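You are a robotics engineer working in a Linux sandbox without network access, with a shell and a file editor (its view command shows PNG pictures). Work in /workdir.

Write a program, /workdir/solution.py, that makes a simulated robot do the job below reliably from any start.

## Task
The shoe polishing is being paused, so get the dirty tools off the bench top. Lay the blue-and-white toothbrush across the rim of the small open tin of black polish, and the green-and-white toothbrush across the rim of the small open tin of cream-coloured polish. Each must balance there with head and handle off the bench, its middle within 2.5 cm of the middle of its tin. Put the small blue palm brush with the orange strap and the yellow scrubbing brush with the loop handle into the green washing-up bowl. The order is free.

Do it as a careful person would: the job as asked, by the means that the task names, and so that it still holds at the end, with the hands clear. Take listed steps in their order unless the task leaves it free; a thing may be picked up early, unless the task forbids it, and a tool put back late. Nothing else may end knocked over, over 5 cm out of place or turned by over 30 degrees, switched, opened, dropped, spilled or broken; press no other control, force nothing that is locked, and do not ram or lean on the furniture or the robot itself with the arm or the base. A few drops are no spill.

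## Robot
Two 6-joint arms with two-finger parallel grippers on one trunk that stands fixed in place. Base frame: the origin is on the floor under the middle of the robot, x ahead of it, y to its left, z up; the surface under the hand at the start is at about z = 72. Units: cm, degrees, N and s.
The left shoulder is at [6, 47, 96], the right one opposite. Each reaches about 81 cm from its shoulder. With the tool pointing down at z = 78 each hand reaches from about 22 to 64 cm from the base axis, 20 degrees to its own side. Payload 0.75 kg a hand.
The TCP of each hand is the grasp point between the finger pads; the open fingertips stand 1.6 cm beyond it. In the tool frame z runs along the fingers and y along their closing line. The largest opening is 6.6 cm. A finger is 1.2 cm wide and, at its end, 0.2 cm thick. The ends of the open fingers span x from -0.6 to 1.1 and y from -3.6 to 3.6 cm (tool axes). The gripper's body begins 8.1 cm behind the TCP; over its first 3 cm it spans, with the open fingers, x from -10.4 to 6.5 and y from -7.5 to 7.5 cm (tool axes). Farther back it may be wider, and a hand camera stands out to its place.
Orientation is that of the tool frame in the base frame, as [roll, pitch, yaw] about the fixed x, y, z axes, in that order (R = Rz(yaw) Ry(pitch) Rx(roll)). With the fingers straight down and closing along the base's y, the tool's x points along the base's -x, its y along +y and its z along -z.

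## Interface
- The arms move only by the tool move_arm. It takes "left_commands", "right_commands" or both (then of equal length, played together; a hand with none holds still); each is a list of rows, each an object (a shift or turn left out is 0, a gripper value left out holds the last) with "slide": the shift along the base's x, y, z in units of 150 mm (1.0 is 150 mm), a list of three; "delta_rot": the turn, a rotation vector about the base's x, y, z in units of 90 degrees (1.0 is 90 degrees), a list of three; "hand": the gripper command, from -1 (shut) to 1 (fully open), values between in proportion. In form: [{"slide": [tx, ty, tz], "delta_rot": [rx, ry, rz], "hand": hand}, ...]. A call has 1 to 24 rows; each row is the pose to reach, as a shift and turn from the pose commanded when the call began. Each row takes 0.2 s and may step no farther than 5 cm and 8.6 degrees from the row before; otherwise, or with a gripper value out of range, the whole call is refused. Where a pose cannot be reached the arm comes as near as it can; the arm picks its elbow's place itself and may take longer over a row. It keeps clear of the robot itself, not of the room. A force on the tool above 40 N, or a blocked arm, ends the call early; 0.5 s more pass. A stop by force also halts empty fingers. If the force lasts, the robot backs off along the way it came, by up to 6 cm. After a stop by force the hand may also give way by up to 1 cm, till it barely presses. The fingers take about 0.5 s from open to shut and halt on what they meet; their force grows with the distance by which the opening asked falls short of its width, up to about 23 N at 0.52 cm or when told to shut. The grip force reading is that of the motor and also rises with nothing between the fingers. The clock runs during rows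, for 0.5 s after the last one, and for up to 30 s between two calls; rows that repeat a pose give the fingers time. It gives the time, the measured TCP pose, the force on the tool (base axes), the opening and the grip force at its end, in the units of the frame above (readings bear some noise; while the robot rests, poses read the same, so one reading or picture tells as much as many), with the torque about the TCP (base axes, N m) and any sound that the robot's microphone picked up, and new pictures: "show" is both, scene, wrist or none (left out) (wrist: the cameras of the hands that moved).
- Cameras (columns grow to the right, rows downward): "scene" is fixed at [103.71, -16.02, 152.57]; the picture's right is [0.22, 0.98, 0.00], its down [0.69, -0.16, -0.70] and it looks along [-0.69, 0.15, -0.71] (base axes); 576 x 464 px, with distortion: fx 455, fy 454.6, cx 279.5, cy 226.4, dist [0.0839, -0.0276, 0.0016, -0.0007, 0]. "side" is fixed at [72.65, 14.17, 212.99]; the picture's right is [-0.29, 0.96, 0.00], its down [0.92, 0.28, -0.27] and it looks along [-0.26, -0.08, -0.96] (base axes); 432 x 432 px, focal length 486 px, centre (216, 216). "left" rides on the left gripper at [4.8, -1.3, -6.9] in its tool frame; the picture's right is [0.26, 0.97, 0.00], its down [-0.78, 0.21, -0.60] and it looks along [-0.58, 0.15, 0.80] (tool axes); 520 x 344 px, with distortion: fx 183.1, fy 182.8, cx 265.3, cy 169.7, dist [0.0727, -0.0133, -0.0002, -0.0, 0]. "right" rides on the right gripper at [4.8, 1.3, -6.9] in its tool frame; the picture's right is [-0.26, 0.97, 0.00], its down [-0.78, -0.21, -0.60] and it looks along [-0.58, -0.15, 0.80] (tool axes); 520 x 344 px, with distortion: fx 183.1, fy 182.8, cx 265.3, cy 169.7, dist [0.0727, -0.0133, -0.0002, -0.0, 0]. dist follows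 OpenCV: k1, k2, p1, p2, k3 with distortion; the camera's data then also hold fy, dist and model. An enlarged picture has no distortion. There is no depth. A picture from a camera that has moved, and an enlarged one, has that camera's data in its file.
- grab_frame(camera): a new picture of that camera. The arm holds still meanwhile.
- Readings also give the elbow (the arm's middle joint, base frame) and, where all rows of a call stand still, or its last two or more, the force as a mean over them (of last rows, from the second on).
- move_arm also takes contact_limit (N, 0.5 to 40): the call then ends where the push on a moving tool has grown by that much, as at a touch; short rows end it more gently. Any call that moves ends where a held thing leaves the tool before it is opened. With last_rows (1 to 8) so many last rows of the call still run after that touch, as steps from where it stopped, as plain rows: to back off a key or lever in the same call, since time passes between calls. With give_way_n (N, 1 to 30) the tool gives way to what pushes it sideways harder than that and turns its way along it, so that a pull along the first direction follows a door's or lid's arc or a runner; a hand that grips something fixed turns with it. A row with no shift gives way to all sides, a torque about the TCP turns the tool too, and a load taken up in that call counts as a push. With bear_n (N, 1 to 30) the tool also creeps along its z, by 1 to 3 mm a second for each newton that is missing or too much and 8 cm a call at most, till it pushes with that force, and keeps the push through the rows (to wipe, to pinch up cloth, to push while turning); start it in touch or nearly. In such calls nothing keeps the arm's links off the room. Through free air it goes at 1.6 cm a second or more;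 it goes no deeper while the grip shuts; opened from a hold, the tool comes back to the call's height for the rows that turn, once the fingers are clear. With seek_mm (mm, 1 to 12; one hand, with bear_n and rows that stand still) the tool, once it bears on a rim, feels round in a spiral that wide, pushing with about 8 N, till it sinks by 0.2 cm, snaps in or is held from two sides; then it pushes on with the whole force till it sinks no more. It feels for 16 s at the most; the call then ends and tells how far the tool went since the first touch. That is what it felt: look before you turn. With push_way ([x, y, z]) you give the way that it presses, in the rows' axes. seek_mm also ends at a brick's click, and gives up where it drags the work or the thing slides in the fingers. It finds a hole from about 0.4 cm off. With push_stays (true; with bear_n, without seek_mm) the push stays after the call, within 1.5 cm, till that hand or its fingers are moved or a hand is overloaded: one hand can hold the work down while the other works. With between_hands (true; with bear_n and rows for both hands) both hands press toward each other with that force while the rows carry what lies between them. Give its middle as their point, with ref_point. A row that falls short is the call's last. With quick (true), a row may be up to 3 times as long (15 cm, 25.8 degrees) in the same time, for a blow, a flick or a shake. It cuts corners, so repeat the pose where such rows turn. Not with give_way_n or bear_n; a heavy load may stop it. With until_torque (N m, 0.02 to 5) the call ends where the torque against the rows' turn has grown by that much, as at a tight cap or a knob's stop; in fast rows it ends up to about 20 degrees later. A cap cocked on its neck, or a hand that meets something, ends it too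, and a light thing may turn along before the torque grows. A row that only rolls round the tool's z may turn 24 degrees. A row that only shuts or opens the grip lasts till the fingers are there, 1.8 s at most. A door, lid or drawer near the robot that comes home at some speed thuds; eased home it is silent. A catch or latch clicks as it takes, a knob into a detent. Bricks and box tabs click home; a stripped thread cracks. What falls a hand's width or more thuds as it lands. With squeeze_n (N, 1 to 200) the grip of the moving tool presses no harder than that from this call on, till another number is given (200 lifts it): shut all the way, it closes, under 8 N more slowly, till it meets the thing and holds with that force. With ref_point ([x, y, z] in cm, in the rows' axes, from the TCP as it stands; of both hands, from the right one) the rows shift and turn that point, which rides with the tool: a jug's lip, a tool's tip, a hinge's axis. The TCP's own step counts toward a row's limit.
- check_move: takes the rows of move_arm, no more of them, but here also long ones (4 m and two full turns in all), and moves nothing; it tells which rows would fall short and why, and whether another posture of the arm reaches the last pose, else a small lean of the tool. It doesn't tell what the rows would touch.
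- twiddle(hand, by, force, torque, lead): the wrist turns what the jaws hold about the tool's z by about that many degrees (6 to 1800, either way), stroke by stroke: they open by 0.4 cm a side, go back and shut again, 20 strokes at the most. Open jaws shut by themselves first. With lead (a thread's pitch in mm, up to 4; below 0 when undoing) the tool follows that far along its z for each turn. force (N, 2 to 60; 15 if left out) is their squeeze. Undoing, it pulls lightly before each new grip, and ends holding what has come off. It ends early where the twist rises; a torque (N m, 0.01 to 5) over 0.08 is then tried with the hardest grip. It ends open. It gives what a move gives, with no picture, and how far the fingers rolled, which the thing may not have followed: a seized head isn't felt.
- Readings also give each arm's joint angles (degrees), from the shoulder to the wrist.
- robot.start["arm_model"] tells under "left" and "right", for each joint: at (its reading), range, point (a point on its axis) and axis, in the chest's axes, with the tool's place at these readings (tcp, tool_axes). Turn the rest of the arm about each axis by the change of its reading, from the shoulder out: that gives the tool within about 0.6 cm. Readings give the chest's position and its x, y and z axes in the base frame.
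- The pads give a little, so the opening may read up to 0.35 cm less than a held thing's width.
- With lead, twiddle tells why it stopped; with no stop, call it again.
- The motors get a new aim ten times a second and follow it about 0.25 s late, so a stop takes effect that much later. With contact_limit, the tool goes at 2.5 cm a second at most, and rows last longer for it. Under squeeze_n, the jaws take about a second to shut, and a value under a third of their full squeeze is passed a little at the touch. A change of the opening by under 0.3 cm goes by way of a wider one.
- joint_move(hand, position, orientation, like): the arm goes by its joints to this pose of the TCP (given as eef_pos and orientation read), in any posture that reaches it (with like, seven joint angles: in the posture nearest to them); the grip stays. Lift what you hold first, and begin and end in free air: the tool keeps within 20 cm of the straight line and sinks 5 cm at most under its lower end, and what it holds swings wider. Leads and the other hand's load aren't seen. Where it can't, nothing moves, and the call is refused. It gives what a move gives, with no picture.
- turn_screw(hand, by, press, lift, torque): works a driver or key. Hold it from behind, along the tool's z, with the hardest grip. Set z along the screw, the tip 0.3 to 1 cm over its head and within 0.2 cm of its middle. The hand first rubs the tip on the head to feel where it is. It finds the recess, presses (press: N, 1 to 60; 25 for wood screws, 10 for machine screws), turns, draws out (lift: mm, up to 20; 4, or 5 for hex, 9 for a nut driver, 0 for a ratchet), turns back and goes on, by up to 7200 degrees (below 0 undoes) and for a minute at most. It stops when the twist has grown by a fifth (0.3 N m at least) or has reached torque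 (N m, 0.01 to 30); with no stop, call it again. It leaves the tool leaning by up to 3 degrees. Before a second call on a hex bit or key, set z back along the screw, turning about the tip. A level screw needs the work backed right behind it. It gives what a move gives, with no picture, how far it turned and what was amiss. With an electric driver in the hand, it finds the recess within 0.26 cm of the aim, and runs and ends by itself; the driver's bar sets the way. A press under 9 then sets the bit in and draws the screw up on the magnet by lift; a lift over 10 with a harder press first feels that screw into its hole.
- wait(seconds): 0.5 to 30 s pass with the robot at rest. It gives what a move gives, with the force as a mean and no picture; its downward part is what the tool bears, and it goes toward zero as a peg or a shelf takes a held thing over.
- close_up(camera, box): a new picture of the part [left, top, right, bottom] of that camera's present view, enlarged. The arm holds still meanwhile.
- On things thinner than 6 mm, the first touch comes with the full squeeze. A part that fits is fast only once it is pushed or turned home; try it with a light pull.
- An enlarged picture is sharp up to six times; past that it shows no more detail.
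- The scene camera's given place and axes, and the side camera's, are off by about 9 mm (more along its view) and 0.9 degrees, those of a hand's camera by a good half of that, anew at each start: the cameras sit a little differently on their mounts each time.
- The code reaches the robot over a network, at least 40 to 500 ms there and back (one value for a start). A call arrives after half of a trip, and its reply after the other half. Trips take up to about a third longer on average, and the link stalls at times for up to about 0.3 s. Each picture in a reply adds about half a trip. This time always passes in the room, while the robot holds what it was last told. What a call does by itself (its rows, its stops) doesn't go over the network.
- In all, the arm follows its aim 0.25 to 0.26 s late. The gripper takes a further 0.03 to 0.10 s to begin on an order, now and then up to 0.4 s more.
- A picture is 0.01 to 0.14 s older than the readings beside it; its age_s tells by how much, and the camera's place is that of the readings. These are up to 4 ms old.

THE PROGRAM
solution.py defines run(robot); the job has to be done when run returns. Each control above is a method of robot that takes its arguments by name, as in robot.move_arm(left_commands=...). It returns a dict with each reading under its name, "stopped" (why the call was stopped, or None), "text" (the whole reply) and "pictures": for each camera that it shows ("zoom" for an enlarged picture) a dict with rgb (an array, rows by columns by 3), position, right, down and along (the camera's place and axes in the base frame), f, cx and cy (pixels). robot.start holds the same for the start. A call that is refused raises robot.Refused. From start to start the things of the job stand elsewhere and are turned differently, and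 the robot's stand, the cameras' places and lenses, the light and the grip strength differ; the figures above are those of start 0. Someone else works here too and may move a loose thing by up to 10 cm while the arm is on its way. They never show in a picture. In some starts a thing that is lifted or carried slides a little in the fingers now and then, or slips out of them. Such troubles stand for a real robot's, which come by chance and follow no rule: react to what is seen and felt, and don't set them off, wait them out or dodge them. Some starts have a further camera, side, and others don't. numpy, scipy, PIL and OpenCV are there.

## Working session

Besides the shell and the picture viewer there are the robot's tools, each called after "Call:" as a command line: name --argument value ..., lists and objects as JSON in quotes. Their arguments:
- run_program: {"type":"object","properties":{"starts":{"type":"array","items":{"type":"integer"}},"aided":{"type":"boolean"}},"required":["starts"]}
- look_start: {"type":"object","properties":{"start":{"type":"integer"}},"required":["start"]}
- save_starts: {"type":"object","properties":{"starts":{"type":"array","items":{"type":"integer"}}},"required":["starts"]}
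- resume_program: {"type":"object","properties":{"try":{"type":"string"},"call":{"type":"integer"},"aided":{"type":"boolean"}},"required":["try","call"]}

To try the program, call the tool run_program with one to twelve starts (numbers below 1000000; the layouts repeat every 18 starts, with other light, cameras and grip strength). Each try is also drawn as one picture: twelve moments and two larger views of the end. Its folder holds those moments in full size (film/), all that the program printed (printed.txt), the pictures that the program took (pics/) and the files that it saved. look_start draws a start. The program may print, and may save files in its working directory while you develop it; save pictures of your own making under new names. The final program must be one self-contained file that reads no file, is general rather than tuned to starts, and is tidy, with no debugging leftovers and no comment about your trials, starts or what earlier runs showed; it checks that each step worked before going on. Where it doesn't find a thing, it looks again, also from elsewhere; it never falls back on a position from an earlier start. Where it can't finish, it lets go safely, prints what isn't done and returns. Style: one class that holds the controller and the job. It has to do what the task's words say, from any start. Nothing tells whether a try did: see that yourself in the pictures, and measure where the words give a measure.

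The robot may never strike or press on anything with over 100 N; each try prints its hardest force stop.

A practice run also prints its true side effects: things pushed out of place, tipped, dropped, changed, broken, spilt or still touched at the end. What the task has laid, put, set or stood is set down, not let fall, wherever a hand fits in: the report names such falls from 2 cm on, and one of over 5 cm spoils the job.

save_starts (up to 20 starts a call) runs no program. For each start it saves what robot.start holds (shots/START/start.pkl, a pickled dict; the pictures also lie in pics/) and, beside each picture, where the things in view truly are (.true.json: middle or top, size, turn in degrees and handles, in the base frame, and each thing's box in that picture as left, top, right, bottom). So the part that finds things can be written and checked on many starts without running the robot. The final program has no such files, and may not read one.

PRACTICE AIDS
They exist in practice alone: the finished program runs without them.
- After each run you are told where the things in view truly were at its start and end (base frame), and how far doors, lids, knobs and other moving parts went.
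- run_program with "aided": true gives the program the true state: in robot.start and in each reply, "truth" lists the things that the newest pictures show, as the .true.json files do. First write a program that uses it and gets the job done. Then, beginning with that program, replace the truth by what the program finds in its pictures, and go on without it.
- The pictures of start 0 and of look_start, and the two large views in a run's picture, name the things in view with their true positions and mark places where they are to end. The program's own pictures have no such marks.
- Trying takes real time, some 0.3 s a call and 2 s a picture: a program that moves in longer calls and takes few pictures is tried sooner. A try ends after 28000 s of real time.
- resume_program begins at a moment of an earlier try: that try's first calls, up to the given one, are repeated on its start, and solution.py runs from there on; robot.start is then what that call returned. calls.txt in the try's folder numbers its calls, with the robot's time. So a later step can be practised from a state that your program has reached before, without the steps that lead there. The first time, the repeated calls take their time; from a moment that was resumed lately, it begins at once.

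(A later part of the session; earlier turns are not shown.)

```bash
cd /workdir; sed -n 1,400p src/f_job.py
```

```text
# ------------------------------------------------------------------ the controller and the job

CAMERA_ERROR = np.array([.9, .9, .9, .8, .8, .8])       # spread of a fixed camera's turn and shift
ARM_ERROR = np.array([3, 3, 3, .4, .4, .25])            # and of an arm's reading,
ARM_MEMORY = np.array([600, 600, 600, 200, 200, 200])   # which changes over so long a way
OPEN = 6.6
LOW, HIGH = 4.0, 9.0    # the last look is LOW above the grasp, the one before it HIGH farther back
BALANCE = -.6           # the point along a toothbrush that goes over the middle of its tin
CELLS = np.arange(10, 90), np.arange(-70, 70)


class Job:
    """Drives the arms through the job. A step that fails raises RuntimeError and is tried again."""

    def __init__(self, robot):
        self.robot, self.state = robot, robot.start
        self.arms = {hand: arm_of(robot.start, hand) for hand in SIDE}
        self.fixed = sorted(camera for camera in robot.start["pictures"] if camera not in SIDE)
        self.things = {name: SimpleNamespace(name=name, shape=model, origin=None, yaw=0.0, lie=np.eye(3),
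                                             fell=False, done=False, trouble="it has moved")
                       for name, model in SHAPES.items()}
        self.bowl = self.things["bowl"]
        self.hand = self.load = self.grasp = None
        self.white, self.mounts, self.bare, self.clutter = {}, {}, None, None
        sources = self.fixed + list(SIDE)
        self.slots = {name: 6 * i + np.arange(6) for i, name in enumerate(sources)}
        self.slots.update({name: 6 * len(sources) + 3 * i + np.arange(3) for i, name in enumerate(SHAPES)})
        spread = np.concatenate([ARM_ERROR if name in SIDE else CAMERA_ERROR for name in sources]
                                + [np.ones(3 * len(SHAPES))])
        self.estimate, self.covariance = np.zeros(len(spread)), np.diag(spread ** 2)

    # -------------------------------------------------------------- what is where

    def reading(self, hand):
        return (np.array(self.state[hand + "_eef_pos"], float),
                Rotation.from_euler("xyz", self.state[hand + "_orientation"], degrees=True).as_matrix())

    def width(self, hand):
        return self.state[hand + "_gripper_width"]

    def frame(self, hand, tcp, axes):
        """The axes that swing with an arm, in which its error is steadiest."""
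        arm = self.arms[hand]
        return about(2, heading(tcp - arm.tool * axes[..., 2] - arm.shoulder))

    def error(self, source, frame):
        """The turn and the shift from a source's given pose to its true one."""
        error = self.estimate[self.slots[source]]
        return rotation(frame @ error[:3]), frame @ error[3:]

    def pose(self, hand):
        tcp, axes = self.reading(hand)
        turn, shift = self.error(hand, self.frame(hand, tcp, axes))
        return tcp + shift, turn @ axes

    def as_read(self, hand, tcp, axes):
        turn, shift = self.error(hand, self.frame(hand, tcp, axes))
        return tcp - shift, np.swapaxes(turn, -1, -2) @ axes

    def drift(self, hand, way):
        """An arm's error is less well known after it has moved."""
        slot, keep = self.slots[hand], np.exp(-way / ARM_MEMORY)
        self.estimate[slot] *= keep
        self.covariance[slot] *= keep[:, None]
        self.covariance[:, slot] *= keep
        self.covariance[slot, slot] += (1 - keep ** 2) * ARM_ERROR ** 2

    def reset(self, thing, origin, yaw):
        """Forgets where a thing was."""
        slot = self.slots[thing.name]
        thing.origin, thing.yaw = np.array(origin, float), yaw
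        self.estimate[slot] = origin[0], origin[1], yaw
        self.covariance[slot] = self.covariance[:, slot] = 0
        self.covariance[slot, slot] = 30 ** 2

    def fuse(self, rows, residual, noise):
        gain = self.covariance @ rows.T @ np.linalg.inv(rows @ self.covariance @ rows.T + noise)
        self.estimate += gain @ residual
        self.covariance -= gain @ rows @ self.covariance
        self.covariance = (self.covariance + self.covariance.T) / 2
        for thing in self.standing():
            thing.origin[0], thing.origin[1], thing.yaw = self.estimate[self.slots[thing.name]]

    def register(self, thing, fit, may_have_moved):
        """Takes in a sighting, which also tells of the error of the camera that made it."""
        model, view, source = fit.shape, fit.view, self.slots[fit.view.source]
        if model is not thing.shape:
            thing.shape, thing.origin = model, None
        spot = fit.origin + model.level * UP
        ray = spot - view.eye
        flatten = np.c_[np.eye(2), -ray[:2] / ray[2]]
        along, across, _ = about(2, fit.yaw).T
        rows = np.zeros((3, len(self.estimate)))
        rows[:, self.slots[thing.name]] = np.eye(3)
        rows[:2, source[:3]] = flatten @ np.radians(np.cross(np.eye(3), spot - view.pivot)) @ view.frame
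        rows[:2, source[3:]] = -flatten @ view.frame
        rows[2, source[:3]] = across[:2] @ flatten @ np.cross(np.eye(3), along) @ view.frame
        doubt = np.hypot(model.doubt, view.doubt * np.linalg.norm(ray)) * (1 + 8 * max(.8 - fit.quality, 0))
        doubt *= (1 if may_have_moved else 2) / np.sqrt(fit.visible)
        noise = np.zeros((3, 3))
        noise[:2, :2] = doubt ** 2 * flatten @ flatten.T
        noise[2, 2] = (1 + np.degrees(doubt / model.slabs[0][0])) ** 2 if model.period else 1e6
        residual = np.zeros(3)
        if thing.origin is not None:
            residual[:] = *(fit.origin - thing.origin)[:2], wrap(fit.yaw - thing.yaw, model.period or 1)
        if thing.origin is None or residual @ np.linalg.solve(rows @ self.covariance @ rows.T + noise, residual) > 16:
            if not may_have_moved:
                return False
            self.reset(thing, fit.origin, fit.yaw)
            residual[:] = 0
        thing.origin[2] = fit.origin[2]
        self.fuse(rows, residual, noise)
        return True

    def standing(self, but=None):
        """The things whose places are known and that aren't in a hand."""
        return [thing for thing in self.things.values()
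                if thing.origin is not None and thing is not self.load and thing is not but]

    def in_bowl(self, point):
        bowl = self.bowl
        return bowl.origin is not None and box_distance((point - bowl.origin) @ about(2, bowl.yaw), 14, 10, 5) < 0

    def support(self, thing, point):
        """The height at which a thing would rest at a place."""
        if thing.name not in GOALS:
            return BENCH
        goal = self.things[GOALS[thing.name]]
        if goal is not self.bowl and goal.origin is not None and np.hypot(*(point - goal.origin)[:2]) < 4.5:
            return BENCH + goal.shape.top
        return BENCH + BOWL_FLOOR * self.in_bowl(point)

    # -------------------------------------------------------------- looking

    def view_of(self, camera, picture):
        view = make_view(picture)
        view.source, view.white = camera, self.white[camera]
        view.pivot, view.frame, view.doubt = view.eye, np.eye(3), .003
        if camera in SIDE:
            tcp, axes = self.reading(camera)
            view.eye = view.eye + axes @ self.mounts[camera]
            view.pivot, view.frame, view.doubt = tcp, self.frame(camera, tcp, axes), .008
        return view

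    def grab(self, camera):
        return self.view_of(camera, self.robot.grab_frame(camera=camera)["pictures"][camera])

    def aligned(self, view):
        """A view with its camera where it is now thought to have been."""
        turn, shift = self.error(view.source, view.frame)
        return SimpleNamespace(**{**vars(view), "eye": view.pivot + shift + turn @ (view.eye - view.pivot),
                                  "axes": view.axes @ turn.T, "pivot": view.pivot + shift})

    def unhidden(self, view, thing):
        """Where in a view nothing known may stand in front of a thing."""
        known = view.known.copy()
        top = thing.shape.top + (BENCH if thing.origin is None else thing.origin[2])
        inside = thing.origin is not None and self.in_bowl(thing.origin)
        if self.bowl.origin is not None and thing is not self.bowl and not (inside and self.in_bowl(view.eye)):
            paint(known, view, placed(self.bowl, np.vstack([BOWL_RIM, BOWL_FOOT])), 0, 1)
            if inside or GOALS.get(thing.name) == "bowl":
                paint(known, view, placed(self.bowl, BOWL_MOUTH), 1)
        for other in self.things.values():
            if other.origin is not None and other is not thing and other is not self.bowl \
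                    and other.origin[2] + other.shape.top > top + .8:
                for body, _ in other.shape.parts:
                    paint(known, view, placed(other, body), 0, 3)
        for hand in SIDE:
            tcp, axes = self.pose(hand)
            if hand == view.source:
                for body in finger_bodies(self.width(hand)):
                    paint(known, view, body @ axes.T + tcp, 0, 2)
                continue
            spheres = np.vstack(hand_spheres(hand, self.width(hand)))
            spheres[:, :3] = spheres[:, :3] @ axes.T + tcp
            forearm = beads([(spheres[-1, :3], self.state[hand + "_elbow"], 3.5)])
            for *centre, radius in np.vstack([spheres, forearm]):
                paint(known, view, centre + (radius + .5) * unit(grid(*[[-1, 0, 1]] * 3)), 0)
        return known & view.known

    def search(self, thing, model, view, radius=None):
        """The best match of a thing in a view: within a radius of where it was, or anywhere in reach."""
        seen = self.aligned(view)
        known = self.unhidden(seen, thing)
        if radius:
            z = self.support(thing, thing.origin)
            fits = locate(seen, known, model, thing.origin, radius, z, expected=thing.yaw)
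        else:
            z = BENCH
            fits = locate(seen, known, model, (44, 0), 26 if thing is self.bowl else 64, z)
        for fit in fits:
            rest = self.support(thing, fit.origin)
            if rest != z:
                fit = (locate(seen, known, model, fit.origin, 4, rest, expected=fit.yaw) or [fit])[0]
            if self.plausible(thing, fit):
                return fit
        return None

    def plausible(self, thing, fit):
        """Whether a match is neither behind the bowl nor in the place of another thing of its height."""
        eye = fit.view.eye
        ray = fit.origin + fit.shape.level * UP - eye
        at_rim = eye + ray * max((BENCH + self.bowl.shape.top - eye[2]) / ray[2], 0)
        if thing is not self.bowl and self.in_bowl(at_rim) and not self.in_bowl(fit.origin):
            return False
        points = hull_points(fit.shape) @ about(2, fit.yaw).T + fit.origin
        return not any(other.shape.top == fit.shape.top and distance_to(other, points).min() < -.3
                       for other in self.standing(but=thing))

    def see(self, thing, views, radius=None):
        """Takes in the best sighting of a thing that some views give, if there is one."""
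        models = [SHAPES[thing.name]] + TOPPLED.get(thing.name, []) * thing.fell
        fits = [fit for fit in (self.search(thing, model, view, radius) for view in views for model in models) if fit]
        if fits:
            self.register(thing, max(fits, key=lambda fit: fit.score), may_have_moved=True)
        return bool(fits)

    def glance(self, view, but=None):
        """Takes in the things that a view shows well and about where they are expected."""
        for thing in self.standing(but):
            seen = self.aligned(view)
            ray = thing.origin + thing.shape.level * UP - seen.eye
            known = self.unhidden(seen, thing)
            shown = sample(known, project(seen, placed(thing, hull_points(thing.shape)))).mean()
            if unit(ray)[2] < -.45 and shown > .4:
                yaws = thing.yaw + np.array([-6, 0, 6] if thing.shape.period else [0])
                for fit in locate(seen, known, thing.shape, thing.origin, 4.9, thing.origin[2], yaws,
                                  expected=thing.yaw)[:1]:
                    if fit.visible > .5 and fit.quality > .65:
                        self.register(thing, fit, may_have_moved=False)
        bottle = self.things["spray bottle"]
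        if bottle.origin is None:
            self.see(bottle, [view])

    def look(self, camera, thing):
        """Takes a new picture and finds a thing in it near where it was."""
        view = self.grab(camera)
        found = self.see(thing, [view], 14)
        self.glance(view, but=thing)
        return found

    def grasp_on(self, thing):
        tcp, axes = self.pose(self.hand)
        own = about(2, thing.yaw) @ thing.lie
        return SimpleNamespace(tcp=(tcp - thing.origin) @ own, axes=own.T @ axes, cost=0.0,
                               roll=posture(self.arms[self.hand], *self.reading(self.hand)).roll)

    def fixed_views(self):
        """Views by the fixed cameras: whole, and enlarged on each half of the bench."""
        views = []
        for camera in self.fixed:
            view = self.grab(camera)
            views.append(view)
            height, width = view.known.shape
            for y in (-30, 30):
                corner = project(self.aligned(view), [42, y, BENCH]) - [width / 4, height / 4]
                left, top = np.clip(corner, 0, [width / 2, height / 2]).astype(int).tolist()
                box = [left, top, left + width // 2, top + height // 2]
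                views.append(self.view_of(camera, self.robot.close_up(camera=camera, box=box)["pictures"]["zoom"]))
        return views

    def view_from(self, hand, place):
        """A view by an empty hand from high over a place."""
        self.use(hand)
        shoulder = self.arms[hand].shoulder
        out = np.r_[place[:2], shoulder[2]] - shoulder
        tcp = shoulder + unit(out) * np.clip(np.linalg.norm(out) - 2, 24, 48)
        tcp[2] = BENCH + 30
        self.travel(hand, tcp, about(2, heading(out)) @ about(1, np.clip(56 - np.linalg.norm(out), 0, 14)) @ DOWN)
        self.set_fingers(hand, OPEN)
        return self.grab(hand)

    def viewpoints(self, thing):
        """Groups of views and the radius to search in them: near a thing's last place first, then all over."""
        if thing.origin is not None and self.hand and not self.load:
            yield [self.view_from(self.hand, thing.origin)], 18
            self.park(self.hand)
        yield self.fixed_views(), None
        for hand, side in SIDE.items() if not self.load else ():
            for x, y in ((30, 42), (32, 22), (54, 32), (42, 4)):
                yield [self.view_from(hand, (x, y * side))], None

    def find(self, thing):
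        for views, radius in self.viewpoints(thing):
            if self.see(thing, views, radius):
                self.glance(views[0], but=thing)
                return True
        return False

    def survey(self):
        """Calibrates the cameras, and finds the things and the bare bench in the first pictures."""
        for camera, picture in self.state["pictures"].items():
            view = make_view(picture)
            self.white[camera] = bench_colour(view)
            if camera in SIDE:
                self.mounts[camera] = mount_error(view, *self.reading(camera), self.width(camera))
        views = [self.view_of(camera, self.state["pictures"][camera]) for camera in self.fixed + list(SIDE)]
        for view in views[:len(self.fixed)]:
            self.glance(view)
            for thing in self.things.values():
                if thing.origin is None:
                    self.see(thing, [view])
            if self.bare is None:
                self.bare = view, self.bare_pixels(view)
        for view in views[len(self.fixed):]:
            self.glance(view)

    def bare_pixels(self, view):
        """Where a view shows the bench or a known thing."""
        seen = self.aligned(view)
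        bare = (features(seen, 1.5)[1]["bench"] > .3).astype(np.uint8) | (1 - view.known)
        for thing in self.standing():
            paint(bare, seen, placed(thing, hull_points(thing.shape)), 1, 4)
        return bare

    def map_clutter(self):
        """For each cell of the bench, the distance to whatever else lies there."""
        view, bare = self.bare
        cells = grid(*CELLS, [BENCH])
        taken = (sample(1 - bare, project(self.aligned(view), cells)) > 0) & (cells[:, 0] > EDGE + 8)
        taken = cv2.morphologyEx(taken.reshape(len(CELLS[0]), -1).astype(np.uint8), cv2.MORPH_OPEN, np.ones((3, 3)))
        taken = cv2.morphologyEx(taken, cv2.MORPH_CLOSE, cv2.getStructuringElement(cv2.MORPH_ELLIPSE, (11, 11)))
        self.clutter = cv2.distanceTransform(1 - taken, cv2.DIST_L2, 5) - .5

    # -------------------------------------------------------------- choosing poses

    def clutter_gap(self, points):
        i, j = (np.clip(np.rint(points[..., k] - c[0]), 0, len(c) - 1).astype(int) for k, c in enumerate(CELLS))
        return prism_distance(self.clutter[i, j], points[..., 2] - BENCH - CLUTTER_HEIGHT)

    def pose_cost(self, hand, tcp, axes, width, spared=(), carried=False):
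        """Cost of tool poses for reach and clearance. The fingers may come close to spared things."""
        arm = posture(self.arms[hand], *self.as_read(hand, tcp, axes))
        cost = crowding(arm.margin, 2.5) + .3 * np.maximum(4 - arm.margin, 0) ** 2
        ok = cost < BLOCKED
        if not ok.any():
            return cost
        fingers, body = hand_spheres(hand, width)
        if carried:
            points = (hull_points(self.load.shape) - self.grasp.tcp) @ self.grasp.axes
            body = np.vstack([body, np.c_[points, np.full(len(points), 1.0)]])
        spheres, n = np.vstack([fingers, body]), len(fingers)
        forearm = arm.wrist[ok, None] + np.array([[.15], [.3], [.45]]) * (arm.elbow - arm.wrist)[ok, None]
        points = np.concatenate([tcp[ok, None] + apply(axes[ok], spheres[:, :3]), forearm], 1).astype(np.float32)
        radii = np.r_[spheres[:, 3], 3.6, 3.6, 3.6]
        finger_gap, body_gap = np.full(len(points), 9.0), (points[..., 2] - BENCH - radii)[:, n:].min(1)
        low, high = points.min((0, 1)), points.max((0, 1))
        for thing in self.standing():
            if np.linalg.norm(np.clip(thing.origin, low, high) - thing.origin) < sum(thing.shape.slabs[-1][::3]) + 7:
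                gaps = distance_to(thing, points) - radii
                body_gap = np.minimum(body_gap, gaps[:, n:].min(1))
                if thing.name not in spared:
                    finger_gap = np.minimum(finger_gap, gaps[:, :n].min(1))
        clutter = np.clip(2 - (self.clutter_gap(points) - radii).min(1), 0, 4) ** 2
        cost[ok] += crowding(body_gap, 3) + crowding(finger_gap, 1.5) + .5 * clutter
        return cost

    def way_cost(self, hand, tcp, axes, way, width, spared, limit=BLOCKED):
        """The worst cost on a way to tool poses, given as (rise, retreat along the tool) pairs."""
        cost = np.zeros(len(tcp))
        for rise, back in way:
            ok = cost < limit
            if ok.any():
                at = tcp[ok] + rise * UP - back * axes[ok, :, 2]
                cost[ok] = np.maximum(cost[ok], self.pose_cost(hand, at, axes[ok], width, spared))
        return np.where(cost < limit, cost, BLOCKED + cost)

    def take_cost(self, hand, thing, tcp, axes):
        way = [(0, 0), (LOW, 0), (LOW, HIGH / 2), (LOW, HIGH), (2 * LOW, 0)]
        spared = {thing.name, GOALS[thing.name]} - {"bowl"}
        return self.way_cost(hand, tcp, axes, way, thing.shape.grip.opening, spared)

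    def ways_to_take(self, hand, thing):
        """The grasps by which a hand can take a thing, cheapest first."""
        ways = grasps(thing.shape)
        tcp, axes = map(np.array, zip(*[tool_pose(thing.origin, thing.yaw, way) for way in ways]))
        rolls = posture(self.arms[hand], tcp, axes).roll
        for way, cost, roll in zip(ways, self.take_cost(hand, thing, tcp, axes), rolls):
            way.cost, way.roll = way.cost + cost, roll
        return sorted((way for way in ways if way.cost < BLOCKED), key=lambda way: way.cost)

    def spots(self, thing, goal):
        """Places for a thing in the bowl, on a tin or (with no goal) on the bare bench, with their costs."""
        if goal is None:
            x, y, yaws = grid(np.arange(EDGE + 7, 56, 3), span(39, 3), np.arange(0, 360, 30)).T
            origins = np.c_[x, y, np.full(len(x), BENCH)]
        elif goal is self.bowl:
            x, y, yaws = grid(span(9, 1.5), span(6, 1), np.arange(0, 360, 15)).T
            origins, yaws = placed(goal, np.c_[x, y, np.full(len(x), BOWL_FLOOR)]), yaws + goal.yaw
        else:
            yaws = np.arange(0, 360, 10)
            origins = goal.origin + goal.shape.top * UP - BALANCE * about(2, yaws)[..., 0]
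        points = origins[:, None] + apply(about(2, yaws), hull_points(thing.shape))
        gap = np.full(len(origins), 9.0)
        for other in self.standing(but=thing):
            if other is not goal:
                gap = np.minimum(gap, distance_to(other, points).min(1))
        if goal is self.bowl:
            local = (points - goal.origin) @ about(2, goal.yaw)
```

```bash
cd /workdir; sed -n 400,800p src/f_job.py
```

```text
            local = (points - goal.origin) @ about(2, goal.yaw)
            cost = crowding(np.minimum(gap, -box_distance(local, 12.8, 8.8, 4).max(1)), 1.6)
        elif goal:
            cost = crowding(gap + .5, 2.5) + np.clip(3 - self.clutter_gap(points).min(1), 0, 4) ** 2
        else:
            gap = np.min([gap, self.clutter_gap(points).min(1), points[..., 0].min(1) - EDGE], axis=0)
            cost = crowding(gap - 1, 2.5) + BLOCKED * self.in_bowl(origins)
        ok = cost < BLOCKED
        return SimpleNamespace(goal=goal, origins=origins[ok], yaws=yaws[ok], cost=cost[ok])

    def lay_costs(self, hand, thing, spots, grasp, limit=BLOCKED):
        """The cost of setting a thing down at each spot; those over the limit aren't worked out."""
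        tcp, axes = tool_pose(spots.origins, spots.yaws, grasp)
        cost = grasp.cost + spots.cost + ((posture(self.arms[hand], tcp, axes).roll - grasp.roll) / 110) ** 2
        ok = cost < limit
        top = self.hover_height(spots.goal)
        way = [(rise, 0) for rise in (0, top, 3, 6, 9, 13) if rise <= top]
        spared = () if spots.goal in (None, self.bowl) else (spots.goal.name,)
        cost[ok] += self.way_cost(hand, tcp[ok], axes[ok], way, thing.shape.grip.opening, spared + (thing.name,),
                                  (limit - cost)[ok])
        return np.where(ok, cost, BLOCKED + cost)

    def hover_height(self, goal):
        return goal.shape.top + 3 if goal is self.bowl else LOW + 1

    def best_plan(self, thing, spots, ways):
        """The cheapest hand, grasp and spot, given each hand's grasps; None if there is none."""
        best, limit = None, BLOCKED
        for hand, grasp in sorted(((h, g) for h in ways for g in ways[h]), key=lambda way: way[1].cost):
            if grasp.cost < limit and len(spots.cost):
                cost = self.lay_costs(hand, thing, spots, grasp, limit)
                i = cost.argmin()
                if cost[i] < limit:
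                    best = SimpleNamespace(hand=hand, grasp=grasp, goal=spots.goal, origin=spots.origins[i],
                                           yaw=spots.yaws[i], cost=cost[i])
                    limit = cost[i]
        return best

    def goal_spots(self, thing):
        """The spots at a thing's goal. In the bowl they leave room for a brush that is yet to come."""
        spots = self.spots(thing, self.things[GOALS[thing.name]])
        for other in self.standing(but=thing):
            if spots.goal is self.bowl and GOALS.get(other.name) == "bowl" and not other.done:
                theirs = self.spots(other, self.bowl)
                costs = np.full(len(theirs.cost), 20.0)
                for hand in SIDE:
                    for grasp in self.ways_to_take(hand, other)[:10]:
                        costs = np.minimum(costs, self.lay_costs(hand, other, theirs, grasp, 20))
                points = spots.origins[:, None] + apply(about(2, spots.yaws), hull_points(thing.shape))
                room = np.full(len(spots.cost), 20.0)
                for i in np.argsort(costs)[:160]:
                    there = SimpleNamespace(**{**vars(other), "origin": theirs.origins[i], "yaw": theirs.yaws[i]})
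                    room = np.minimum(room, costs[i] + crowding(distance_to(there, points).min(1), 1.5))
                spots.cost = spots.cost + room - room.min()
        return spots

    def relay_spots(self, thing, taker):
        """Spots on the bench from which the given hand can take a thing on to its goal."""
        spots, goal = self.spots(thing, None), self.goal_spots(thing)
        onward = np.full(len(spots.cost), BLOCKED)
        for grasp in grasps(thing.shape)[::3]:
            grasp.roll = 0
            cost = self.lay_costs(taker, thing, goal, grasp, 20).min(initial=BLOCKED)
            if cost < BLOCKED:
                tcp, axes = tool_pose(spots.origins, spots.yaws, grasp)
                onward = np.minimum(onward, cost + self.take_cost(taker, thing, tcp, axes))
        spots.cost = spots.cost + onward
        return spots

    def plan(self, thing):
        """Straight to the goal if a hand can do that with room to spare, else by way of the bench."""
        self.map_clutter()
        ways = {hand: self.ways_to_take(hand, thing) for hand in SIDE}
        best = self.best_plan(thing, self.goal_spots(thing), ways)
        if best is None or best.cost > 30:
            for giver, taker in (("left", "right"), ("right", "left")):
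                if ways[giver]:
                    relay = self.best_plan(thing, self.relay_spots(thing, taker), {giver: ways[giver]})
                    if relay and (best is None or relay.cost + 15 < best.cost):
                        best = relay
        return best

    # -------------------------------------------------------------- moving

    def send(self, hand, rows):
        before = self.reading(hand)
        self.state = self.robot.move_arm(**{hand + "_commands": rows})
        after = self.reading(hand)
        self.drift(hand, np.linalg.norm(after[0] - before[0]) + .3 * np.linalg.norm(rotvec(after[1] @ before[1].T)))
        if self.load and hand == self.hand:
            thing, (tcp, axes) = self.load, self.pose(hand)
            own = axes @ self.grasp.axes.T
            thing.origin, thing.yaw = tcp - own @ self.grasp.tcp, heading(own[:, 0])
            thing.lie = about(2, -thing.yaw) @ own
            if self.width(hand) < .4:
                self.let_go()
                thing.fell = True
                raise LookupError(thing)
        if self.state["stopped"]:
            raise RuntimeError(self.state["stopped"])

    def follow(self, hand, tcps, axes, pace=3.0):
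        """Leads the tool along straight lines through poses."""
        steps = [self.reading(hand)]
        for tcp, turned in zip(*self.as_read(hand, np.reshape(tcps, (-1, 3)), np.reshape(axes, (-1, 3, 3)))):
            last, last_axes = steps[-1]
            turn = rotvec(turned @ last_axes.T)
            n = int(max(np.linalg.norm(tcp - last) / pace, np.linalg.norm(turn) / 7.5)) + 1
            steps += [(last + k * (tcp - last), rotation(k * turn) @ last_axes) for k in np.arange(1, n + 1) / n]
        steps += steps[-1:] * 2
        for i in range(0, len(steps) - 1, 22):
            base, base_axes = steps[i]
            self.send(hand, [{"slide": ((tcp - base) / 15).tolist(),
                              "delta_rot": (rotvec(turned @ base_axes.T) / 90).tolist()}
                             for tcp, turned in steps[i + 1:i + 23]])

    def settle(self, hand, tcp, axes, within, tries=3):
        """Corrects until the tool is over a place, and not below it."""
        for _ in range(tries):
            now, turned = self.pose(hand)
            if np.hypot(*(tcp - now)[:2]) < within and now[2] > tcp[2] - .7 \
                    and np.linalg.norm(rotvec(axes @ turned.T)) < 2 + 2 * within:
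                break
            self.follow(hand, [tcp[0], tcp[1], tcp[2] if now[2] < tcp[2] - .7 else now[2]], axes)

    def rise(self, hand, height):
        tcp, axes = self.pose(hand)
        self.follow(hand, tcp + height * UP, axes, pace=2.0)
        self.settle(hand, tcp + height * UP, axes, 1.0, tries=1)

    def travel(self, hand, tcp, axes):
        """Goes to a pose at the lowest height that is clear, turning the way that the wrist allows."""
        self.map_clutter()
        start, start_axes = self.pose(hand)
        change, tool = axes @ start_axes.T, self.arms[hand].tool
        spin = np.degrees(np.arctan2(change[1, 0] - change[0, 1], change[0, 0] + change[1, 1]))
        tilt = rotvec(about(2, -spin) @ change)
        routes = []
        for turn in (spin, spin - np.copysign(360, spin)):
            count = max(np.linalg.norm(tcp - start) / 2.8, np.hypot(turn, np.linalg.norm(tilt)) / 6.5)
            share = np.linspace(0, 1, int(count) + 2)
            turned = about(2, share * turn) @ rotation(np.outer(share, tilt)) @ start_axes
            line = np.linspace(start, tcp, len(share))
            path = line + tool * (turned[..., 2] - np.linspace(start_axes[:, 2], axes[:, 2], len(share)))
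            for height in np.arange(line[:, 2].min(), max(BENCH + 40, line[:, 2].max() + 1), 2.0):
                path = np.c_[path[:, :2], np.maximum(line[:, 2], height)]
                cost = self.pose_cost(hand, path - UP, turned, self.width(hand), carried=bool(self.load))
                routes.append((cost.max() + cost.mean() + .15 * height + abs(turn) / 90, path, turned))
        _, path, turned = min(routes, key=lambda route: route[0])
        if path[0, 2] > start[2] + .3:
            self.rise(hand, path[0, 2] - start[2])
        self.follow(hand, path[1:], turned[1:], pace=4.5)
        if path[-1, 2] > tcp[2] + .3:
            self.settle(hand, path[-1], axes, 1.0, tries=1)
            self.follow(hand, tcp, axes)

    def lower(self, hand, tcp, axes, beyond):
        """Lowers the tool to a pose, and by as much as `beyond` past it, until it touches.

        Returns how high over the pose it touched, or None."""
        free_force, pressed = 5.0, 0
        for _ in range(40):
            now = self.pose(hand)[0]
            left = now[2] - tcp[2]
            if left + beyond < .15:
                break
            step = min(np.clip(left - 1.1, .35, 3.5), left + beyond)
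            self.follow(hand, now - step * UP if pressed else tcp + (left - step) * UP, axes, pace=1.2)
            height, force = self.pose(hand)[0][2] - tcp[2], self.state[hand + "_ft_force"][2]
            stalled = left - height < .45 * step
            pressed = pressed + 1 if stalled and force > 7 else 0
            if not stalled and force < 11:
                free_force = max(free_force, force)
            elif force > (max(free_force + 2.5, 8.5) if step < 1 else 13) or pressed > 2:
                self.relieve(hand)
                return height
        if self.state[hand + "_ft_force"][2] > 8.5:
            self.relieve(hand)
        return None

    def relieve(self, hand):
        """Eases the tool up until it no longer presses down."""
        for _ in range(4):
            force = self.state[hand + "_ft_force"][2]
            if force < -1:
                break
            tcp, axes = self.pose(hand)
            self.follow(hand, tcp + (force + 5) / 17 * UP, axes)

    def set_fingers(self, hand, width):
        self.send(hand, [{"hand": 2 * width / OPEN - 1}] * 2)

    def let_go(self):
        thing, self.load = self.load, None
        thing.lie = np.eye(3)
        self.reset(thing, [*thing.origin[:2], self.support(thing, thing.origin)], thing.yaw)

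    def park(self, hand):
        self.travel(hand, np.array([33, 45 * SIDE[hand], BENCH + 34]), DOWN)

    def use(self, hand):
        """Makes a hand the working one, with the other out of its way."""
        if self.hand and self.hand != hand:
            self.park(self.hand)
        self.hand = hand

    # -------------------------------------------------------------- the job

    def pick(self, thing, plan):
        hand, grasp, grip = plan.hand, plan.grasp, thing.shape.grip
        self.use(hand)
        self.set_fingers(hand, grip.opening)
        for back, allowed in ((HIGH, 4.0), (0, 1.2)):
            tcp, axes = tool_pose(thing.origin, thing.yaw, grasp)
            if self.take_cost(hand, thing, tcp[None], axes[None])[0] > grasp.cost + 8:
                raise RuntimeError(f"the way to the {thing.name} has changed")
            (self.travel if back else self.follow)(hand, tcp + LOW * UP - back * axes[:, 2], axes)
            if not self.look(hand, thing):
                raise LookupError(thing)
            now, turned = tool_pose(thing.origin, thing.yaw, grasp)
            if thing.shape.grip is not grip or np.hypot(*(now - tcp)[:2]) > allowed \
                    or np.linalg.norm(rotvec(turned @ axes.T)) > 8 * allowed:
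                raise RuntimeError(f"the {thing.name} has moved")
        tcp, axes = now, turned
        self.settle(hand, tcp + 2 * UP, axes, .2, tries=4)
        to_floor = grip.point[2] - grip.past < .1
        touch = self.lower(hand, tcp, axes, 1.2 if to_floor else 0)
        if touch is not None and touch > .9:
            raise RuntimeError(f"the fingers met something over the {thing.name}")
        self.set_fingers(hand, 0)
        if abs(self.width(hand) - grip.width) > .6:
            raise RuntimeError(f"the fingers missed the {thing.name}")
        self.load, self.grasp = thing, self.grasp_on(thing)
        self.rise(hand, LOW)

    def spot_for_load(self, goal):
        """The best spot for the held thing, as it now sits in the fingers."""
        thing, hand = self.load, self.hand
        self.map_clutter()
        self.grasp = self.grasp_on(thing)
        spots = self.goal_spots(thing) if goal else self.relay_spots(thing, "left" if hand == "right" else "right")
        plan = self.best_plan(thing, spots, {hand: [self.grasp]})
        if plan is None:
            raise RuntimeError(f"there is no clear place for the {thing.name}")
        return plan

    def set_down(self, plan):
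        """Lowers the held thing from over its spot until it rests, lets go and draws back."""
        thing, hand = self.load, self.hand
        tcp, axes = tool_pose(plan.origin, plan.yaw, self.grasp)
        self.settle(hand, tcp + 2 * UP, axes, .4)
        touch = self.lower(hand, tcp, axes, .9 if thing.shape.top < 2 else .4)
        if touch is not None and touch > 3:
            raise RuntimeError(f"the {thing.name} met something on its way down")
        self.let_go()
        self.set_fingers(hand, min(thing.shape.grip.opening, self.width(hand) + 2.2))
        self.rise(hand, LOW + 1)

    def carry(self, goal):
        """Brings the held thing over its spot, and looks there whether the goal is where it was."""
        hand, found_anew = self.hand, False
        plan = self.spot_for_load(goal)
        for _ in range(5):
            tcp, axes = tool_pose(plan.origin, plan.yaw, self.grasp)
            self.travel(hand, tcp + self.hover_height(goal) * UP, axes)
            if goal is None:
                return plan
            cameras = self.fixed if goal is self.bowl else [hand] + self.fixed
            sure = any(self.look(camera, goal) for camera in cameras) or found_anew
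            if not sure:
                self.park(hand)
                found_anew = self.find(goal)
                if not found_anew:
                    break
            plan = self.spot_for_load(goal)
            now, turned = tool_pose(plan.origin, plan.yaw, self.grasp)
            if sure and np.hypot(*(now - tcp)[:2]) < 2.5 and np.linalg.norm(rotvec(turned @ axes.T)) < 20:
                return plan
        raise RuntimeError(f"the {goal.name} isn't where it was")

    def place(self, goal):
        thing = self.load
        self.set_down(self.carry(goal))
        if not self.look(self.hand, thing):
            thing.fell = True
            raise LookupError(thing)
        thing.done = self.in_place(thing)

    def in_place(self, thing):
        goal = self.things[GOALS[thing.name]]
        if goal is self.bowl:
            return bool(self.in_bowl(thing.origin))
        along, across, _ = (goal.origin - thing.origin) @ about(2, thing.yaw)
        return along < 1.4 and np.hypot(along, across) < 2.1

    def recover(self):
        """After a failed step: opens an empty hand and lifts the working one clear."""
        if self.hand:
            if not self.load and self.width(self.hand) < 3.5:
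                self.set_fingers(self.hand, min(self.width(self.hand) + 2.4, OPEN))
            if self.pose(self.hand)[0][2] < BENCH + 12:
                self.rise(self.hand, LOW)

    def put_away(self, thing):
        """Brings a thing to its goal, with new tries after whatever goes wrong."""
        goal, lost, trouble = self.things[GOALS[thing.name]], None, None
        for _ in range(8):
            try:
                if trouble:
                    self.recover()
                if not self.load:
                    for needed in (goal, thing):
                        if (needed.origin is None or needed is lost) and not self.find(needed):
                            thing.trouble = f"the {needed.name} can't be seen"
                            return
                    thing.done = self.in_place(thing)
                    if thing.done:
                        return
                    plan = self.plan(thing)
                    if plan is None:
                        if lost is thing:
                            thing.trouble = "no way to move it is clear"
                            return
                        raise LookupError(thing)
                    lost = None
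                    self.pick(thing, plan)
                self.place(plan.goal)
                trouble = None
                if thing.done:
                    return
            except LookupError as error:
                lost = error.args[0]
                trouble = f"the {lost.name} isn't where it was"
            except (RuntimeError, self.robot.Refused) as error:
                trouble = str(error)
        thing.trouble = trouble or "it doesn't stay in place"

    def give_up(self):
        """Sets a held thing down on the bare bench or, failing that, on whatever is under it."""
        thing, hand = self.load, self.hand
        plan = self.best_plan(thing, self.spots(thing, None), {hand: [self.grasp]})
        if plan:
            tcp, axes = tool_pose(plan.origin, plan.yaw, self.grasp)
            self.attempt(self.travel, hand, tcp + LOW * UP, axes)
        if self.load:
            tcp, axes = self.pose(hand)
            self.attempt(self.lower, hand, tcp + (BENCH - thing.origin[2]) * UP, axes, 2)
            self.let_go()
        self.recover()

    def attempt(self, step, *arguments):
        """Runs a step without which the job can go on."""
        try:
            step(*arguments)
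        except LookupError as error:
            print(f"A step failed: the {error.args[0].name} isn't where it was.")
        except (RuntimeError, self.robot.Refused) as error:
            print(f"A step failed: {error}.")

    def review(self):
        """Looks once more, with the hands out of the way, whether what is done has stayed so."""
        views = self.fixed_views()
        for name, goal in GOALS.items():
            thing = self.things[name]
            if thing.done:
                self.see(self.things[goal], views, 14)
                thing.done = self.in_place(thing) if self.see(thing, views, 14) or goal == "bowl" else False

    def run(self):
        self.survey()
        for hand in SIDE:
            self.attempt(self.park, hand)
            self.glance(self.grab(hand))
        things = [self.things[name] for name in GOALS]
        for _ in range(3):
            for thing in things:
                if not thing.done:
                    self.put_away(thing)
                if self.load:
                    self.attempt(self.give_up)
            if self.hand:
                self.attempt(self.park, self.hand)
            self.review()
            if all(thing.done for thing in things):
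                break
        for thing in things:
            if not thing.done:
                print(f"Not done: the {thing.name} isn't at the {GOALS[thing.name]} ({thing.trouble}).")


def run(robot):
    Job(robot).run()
```

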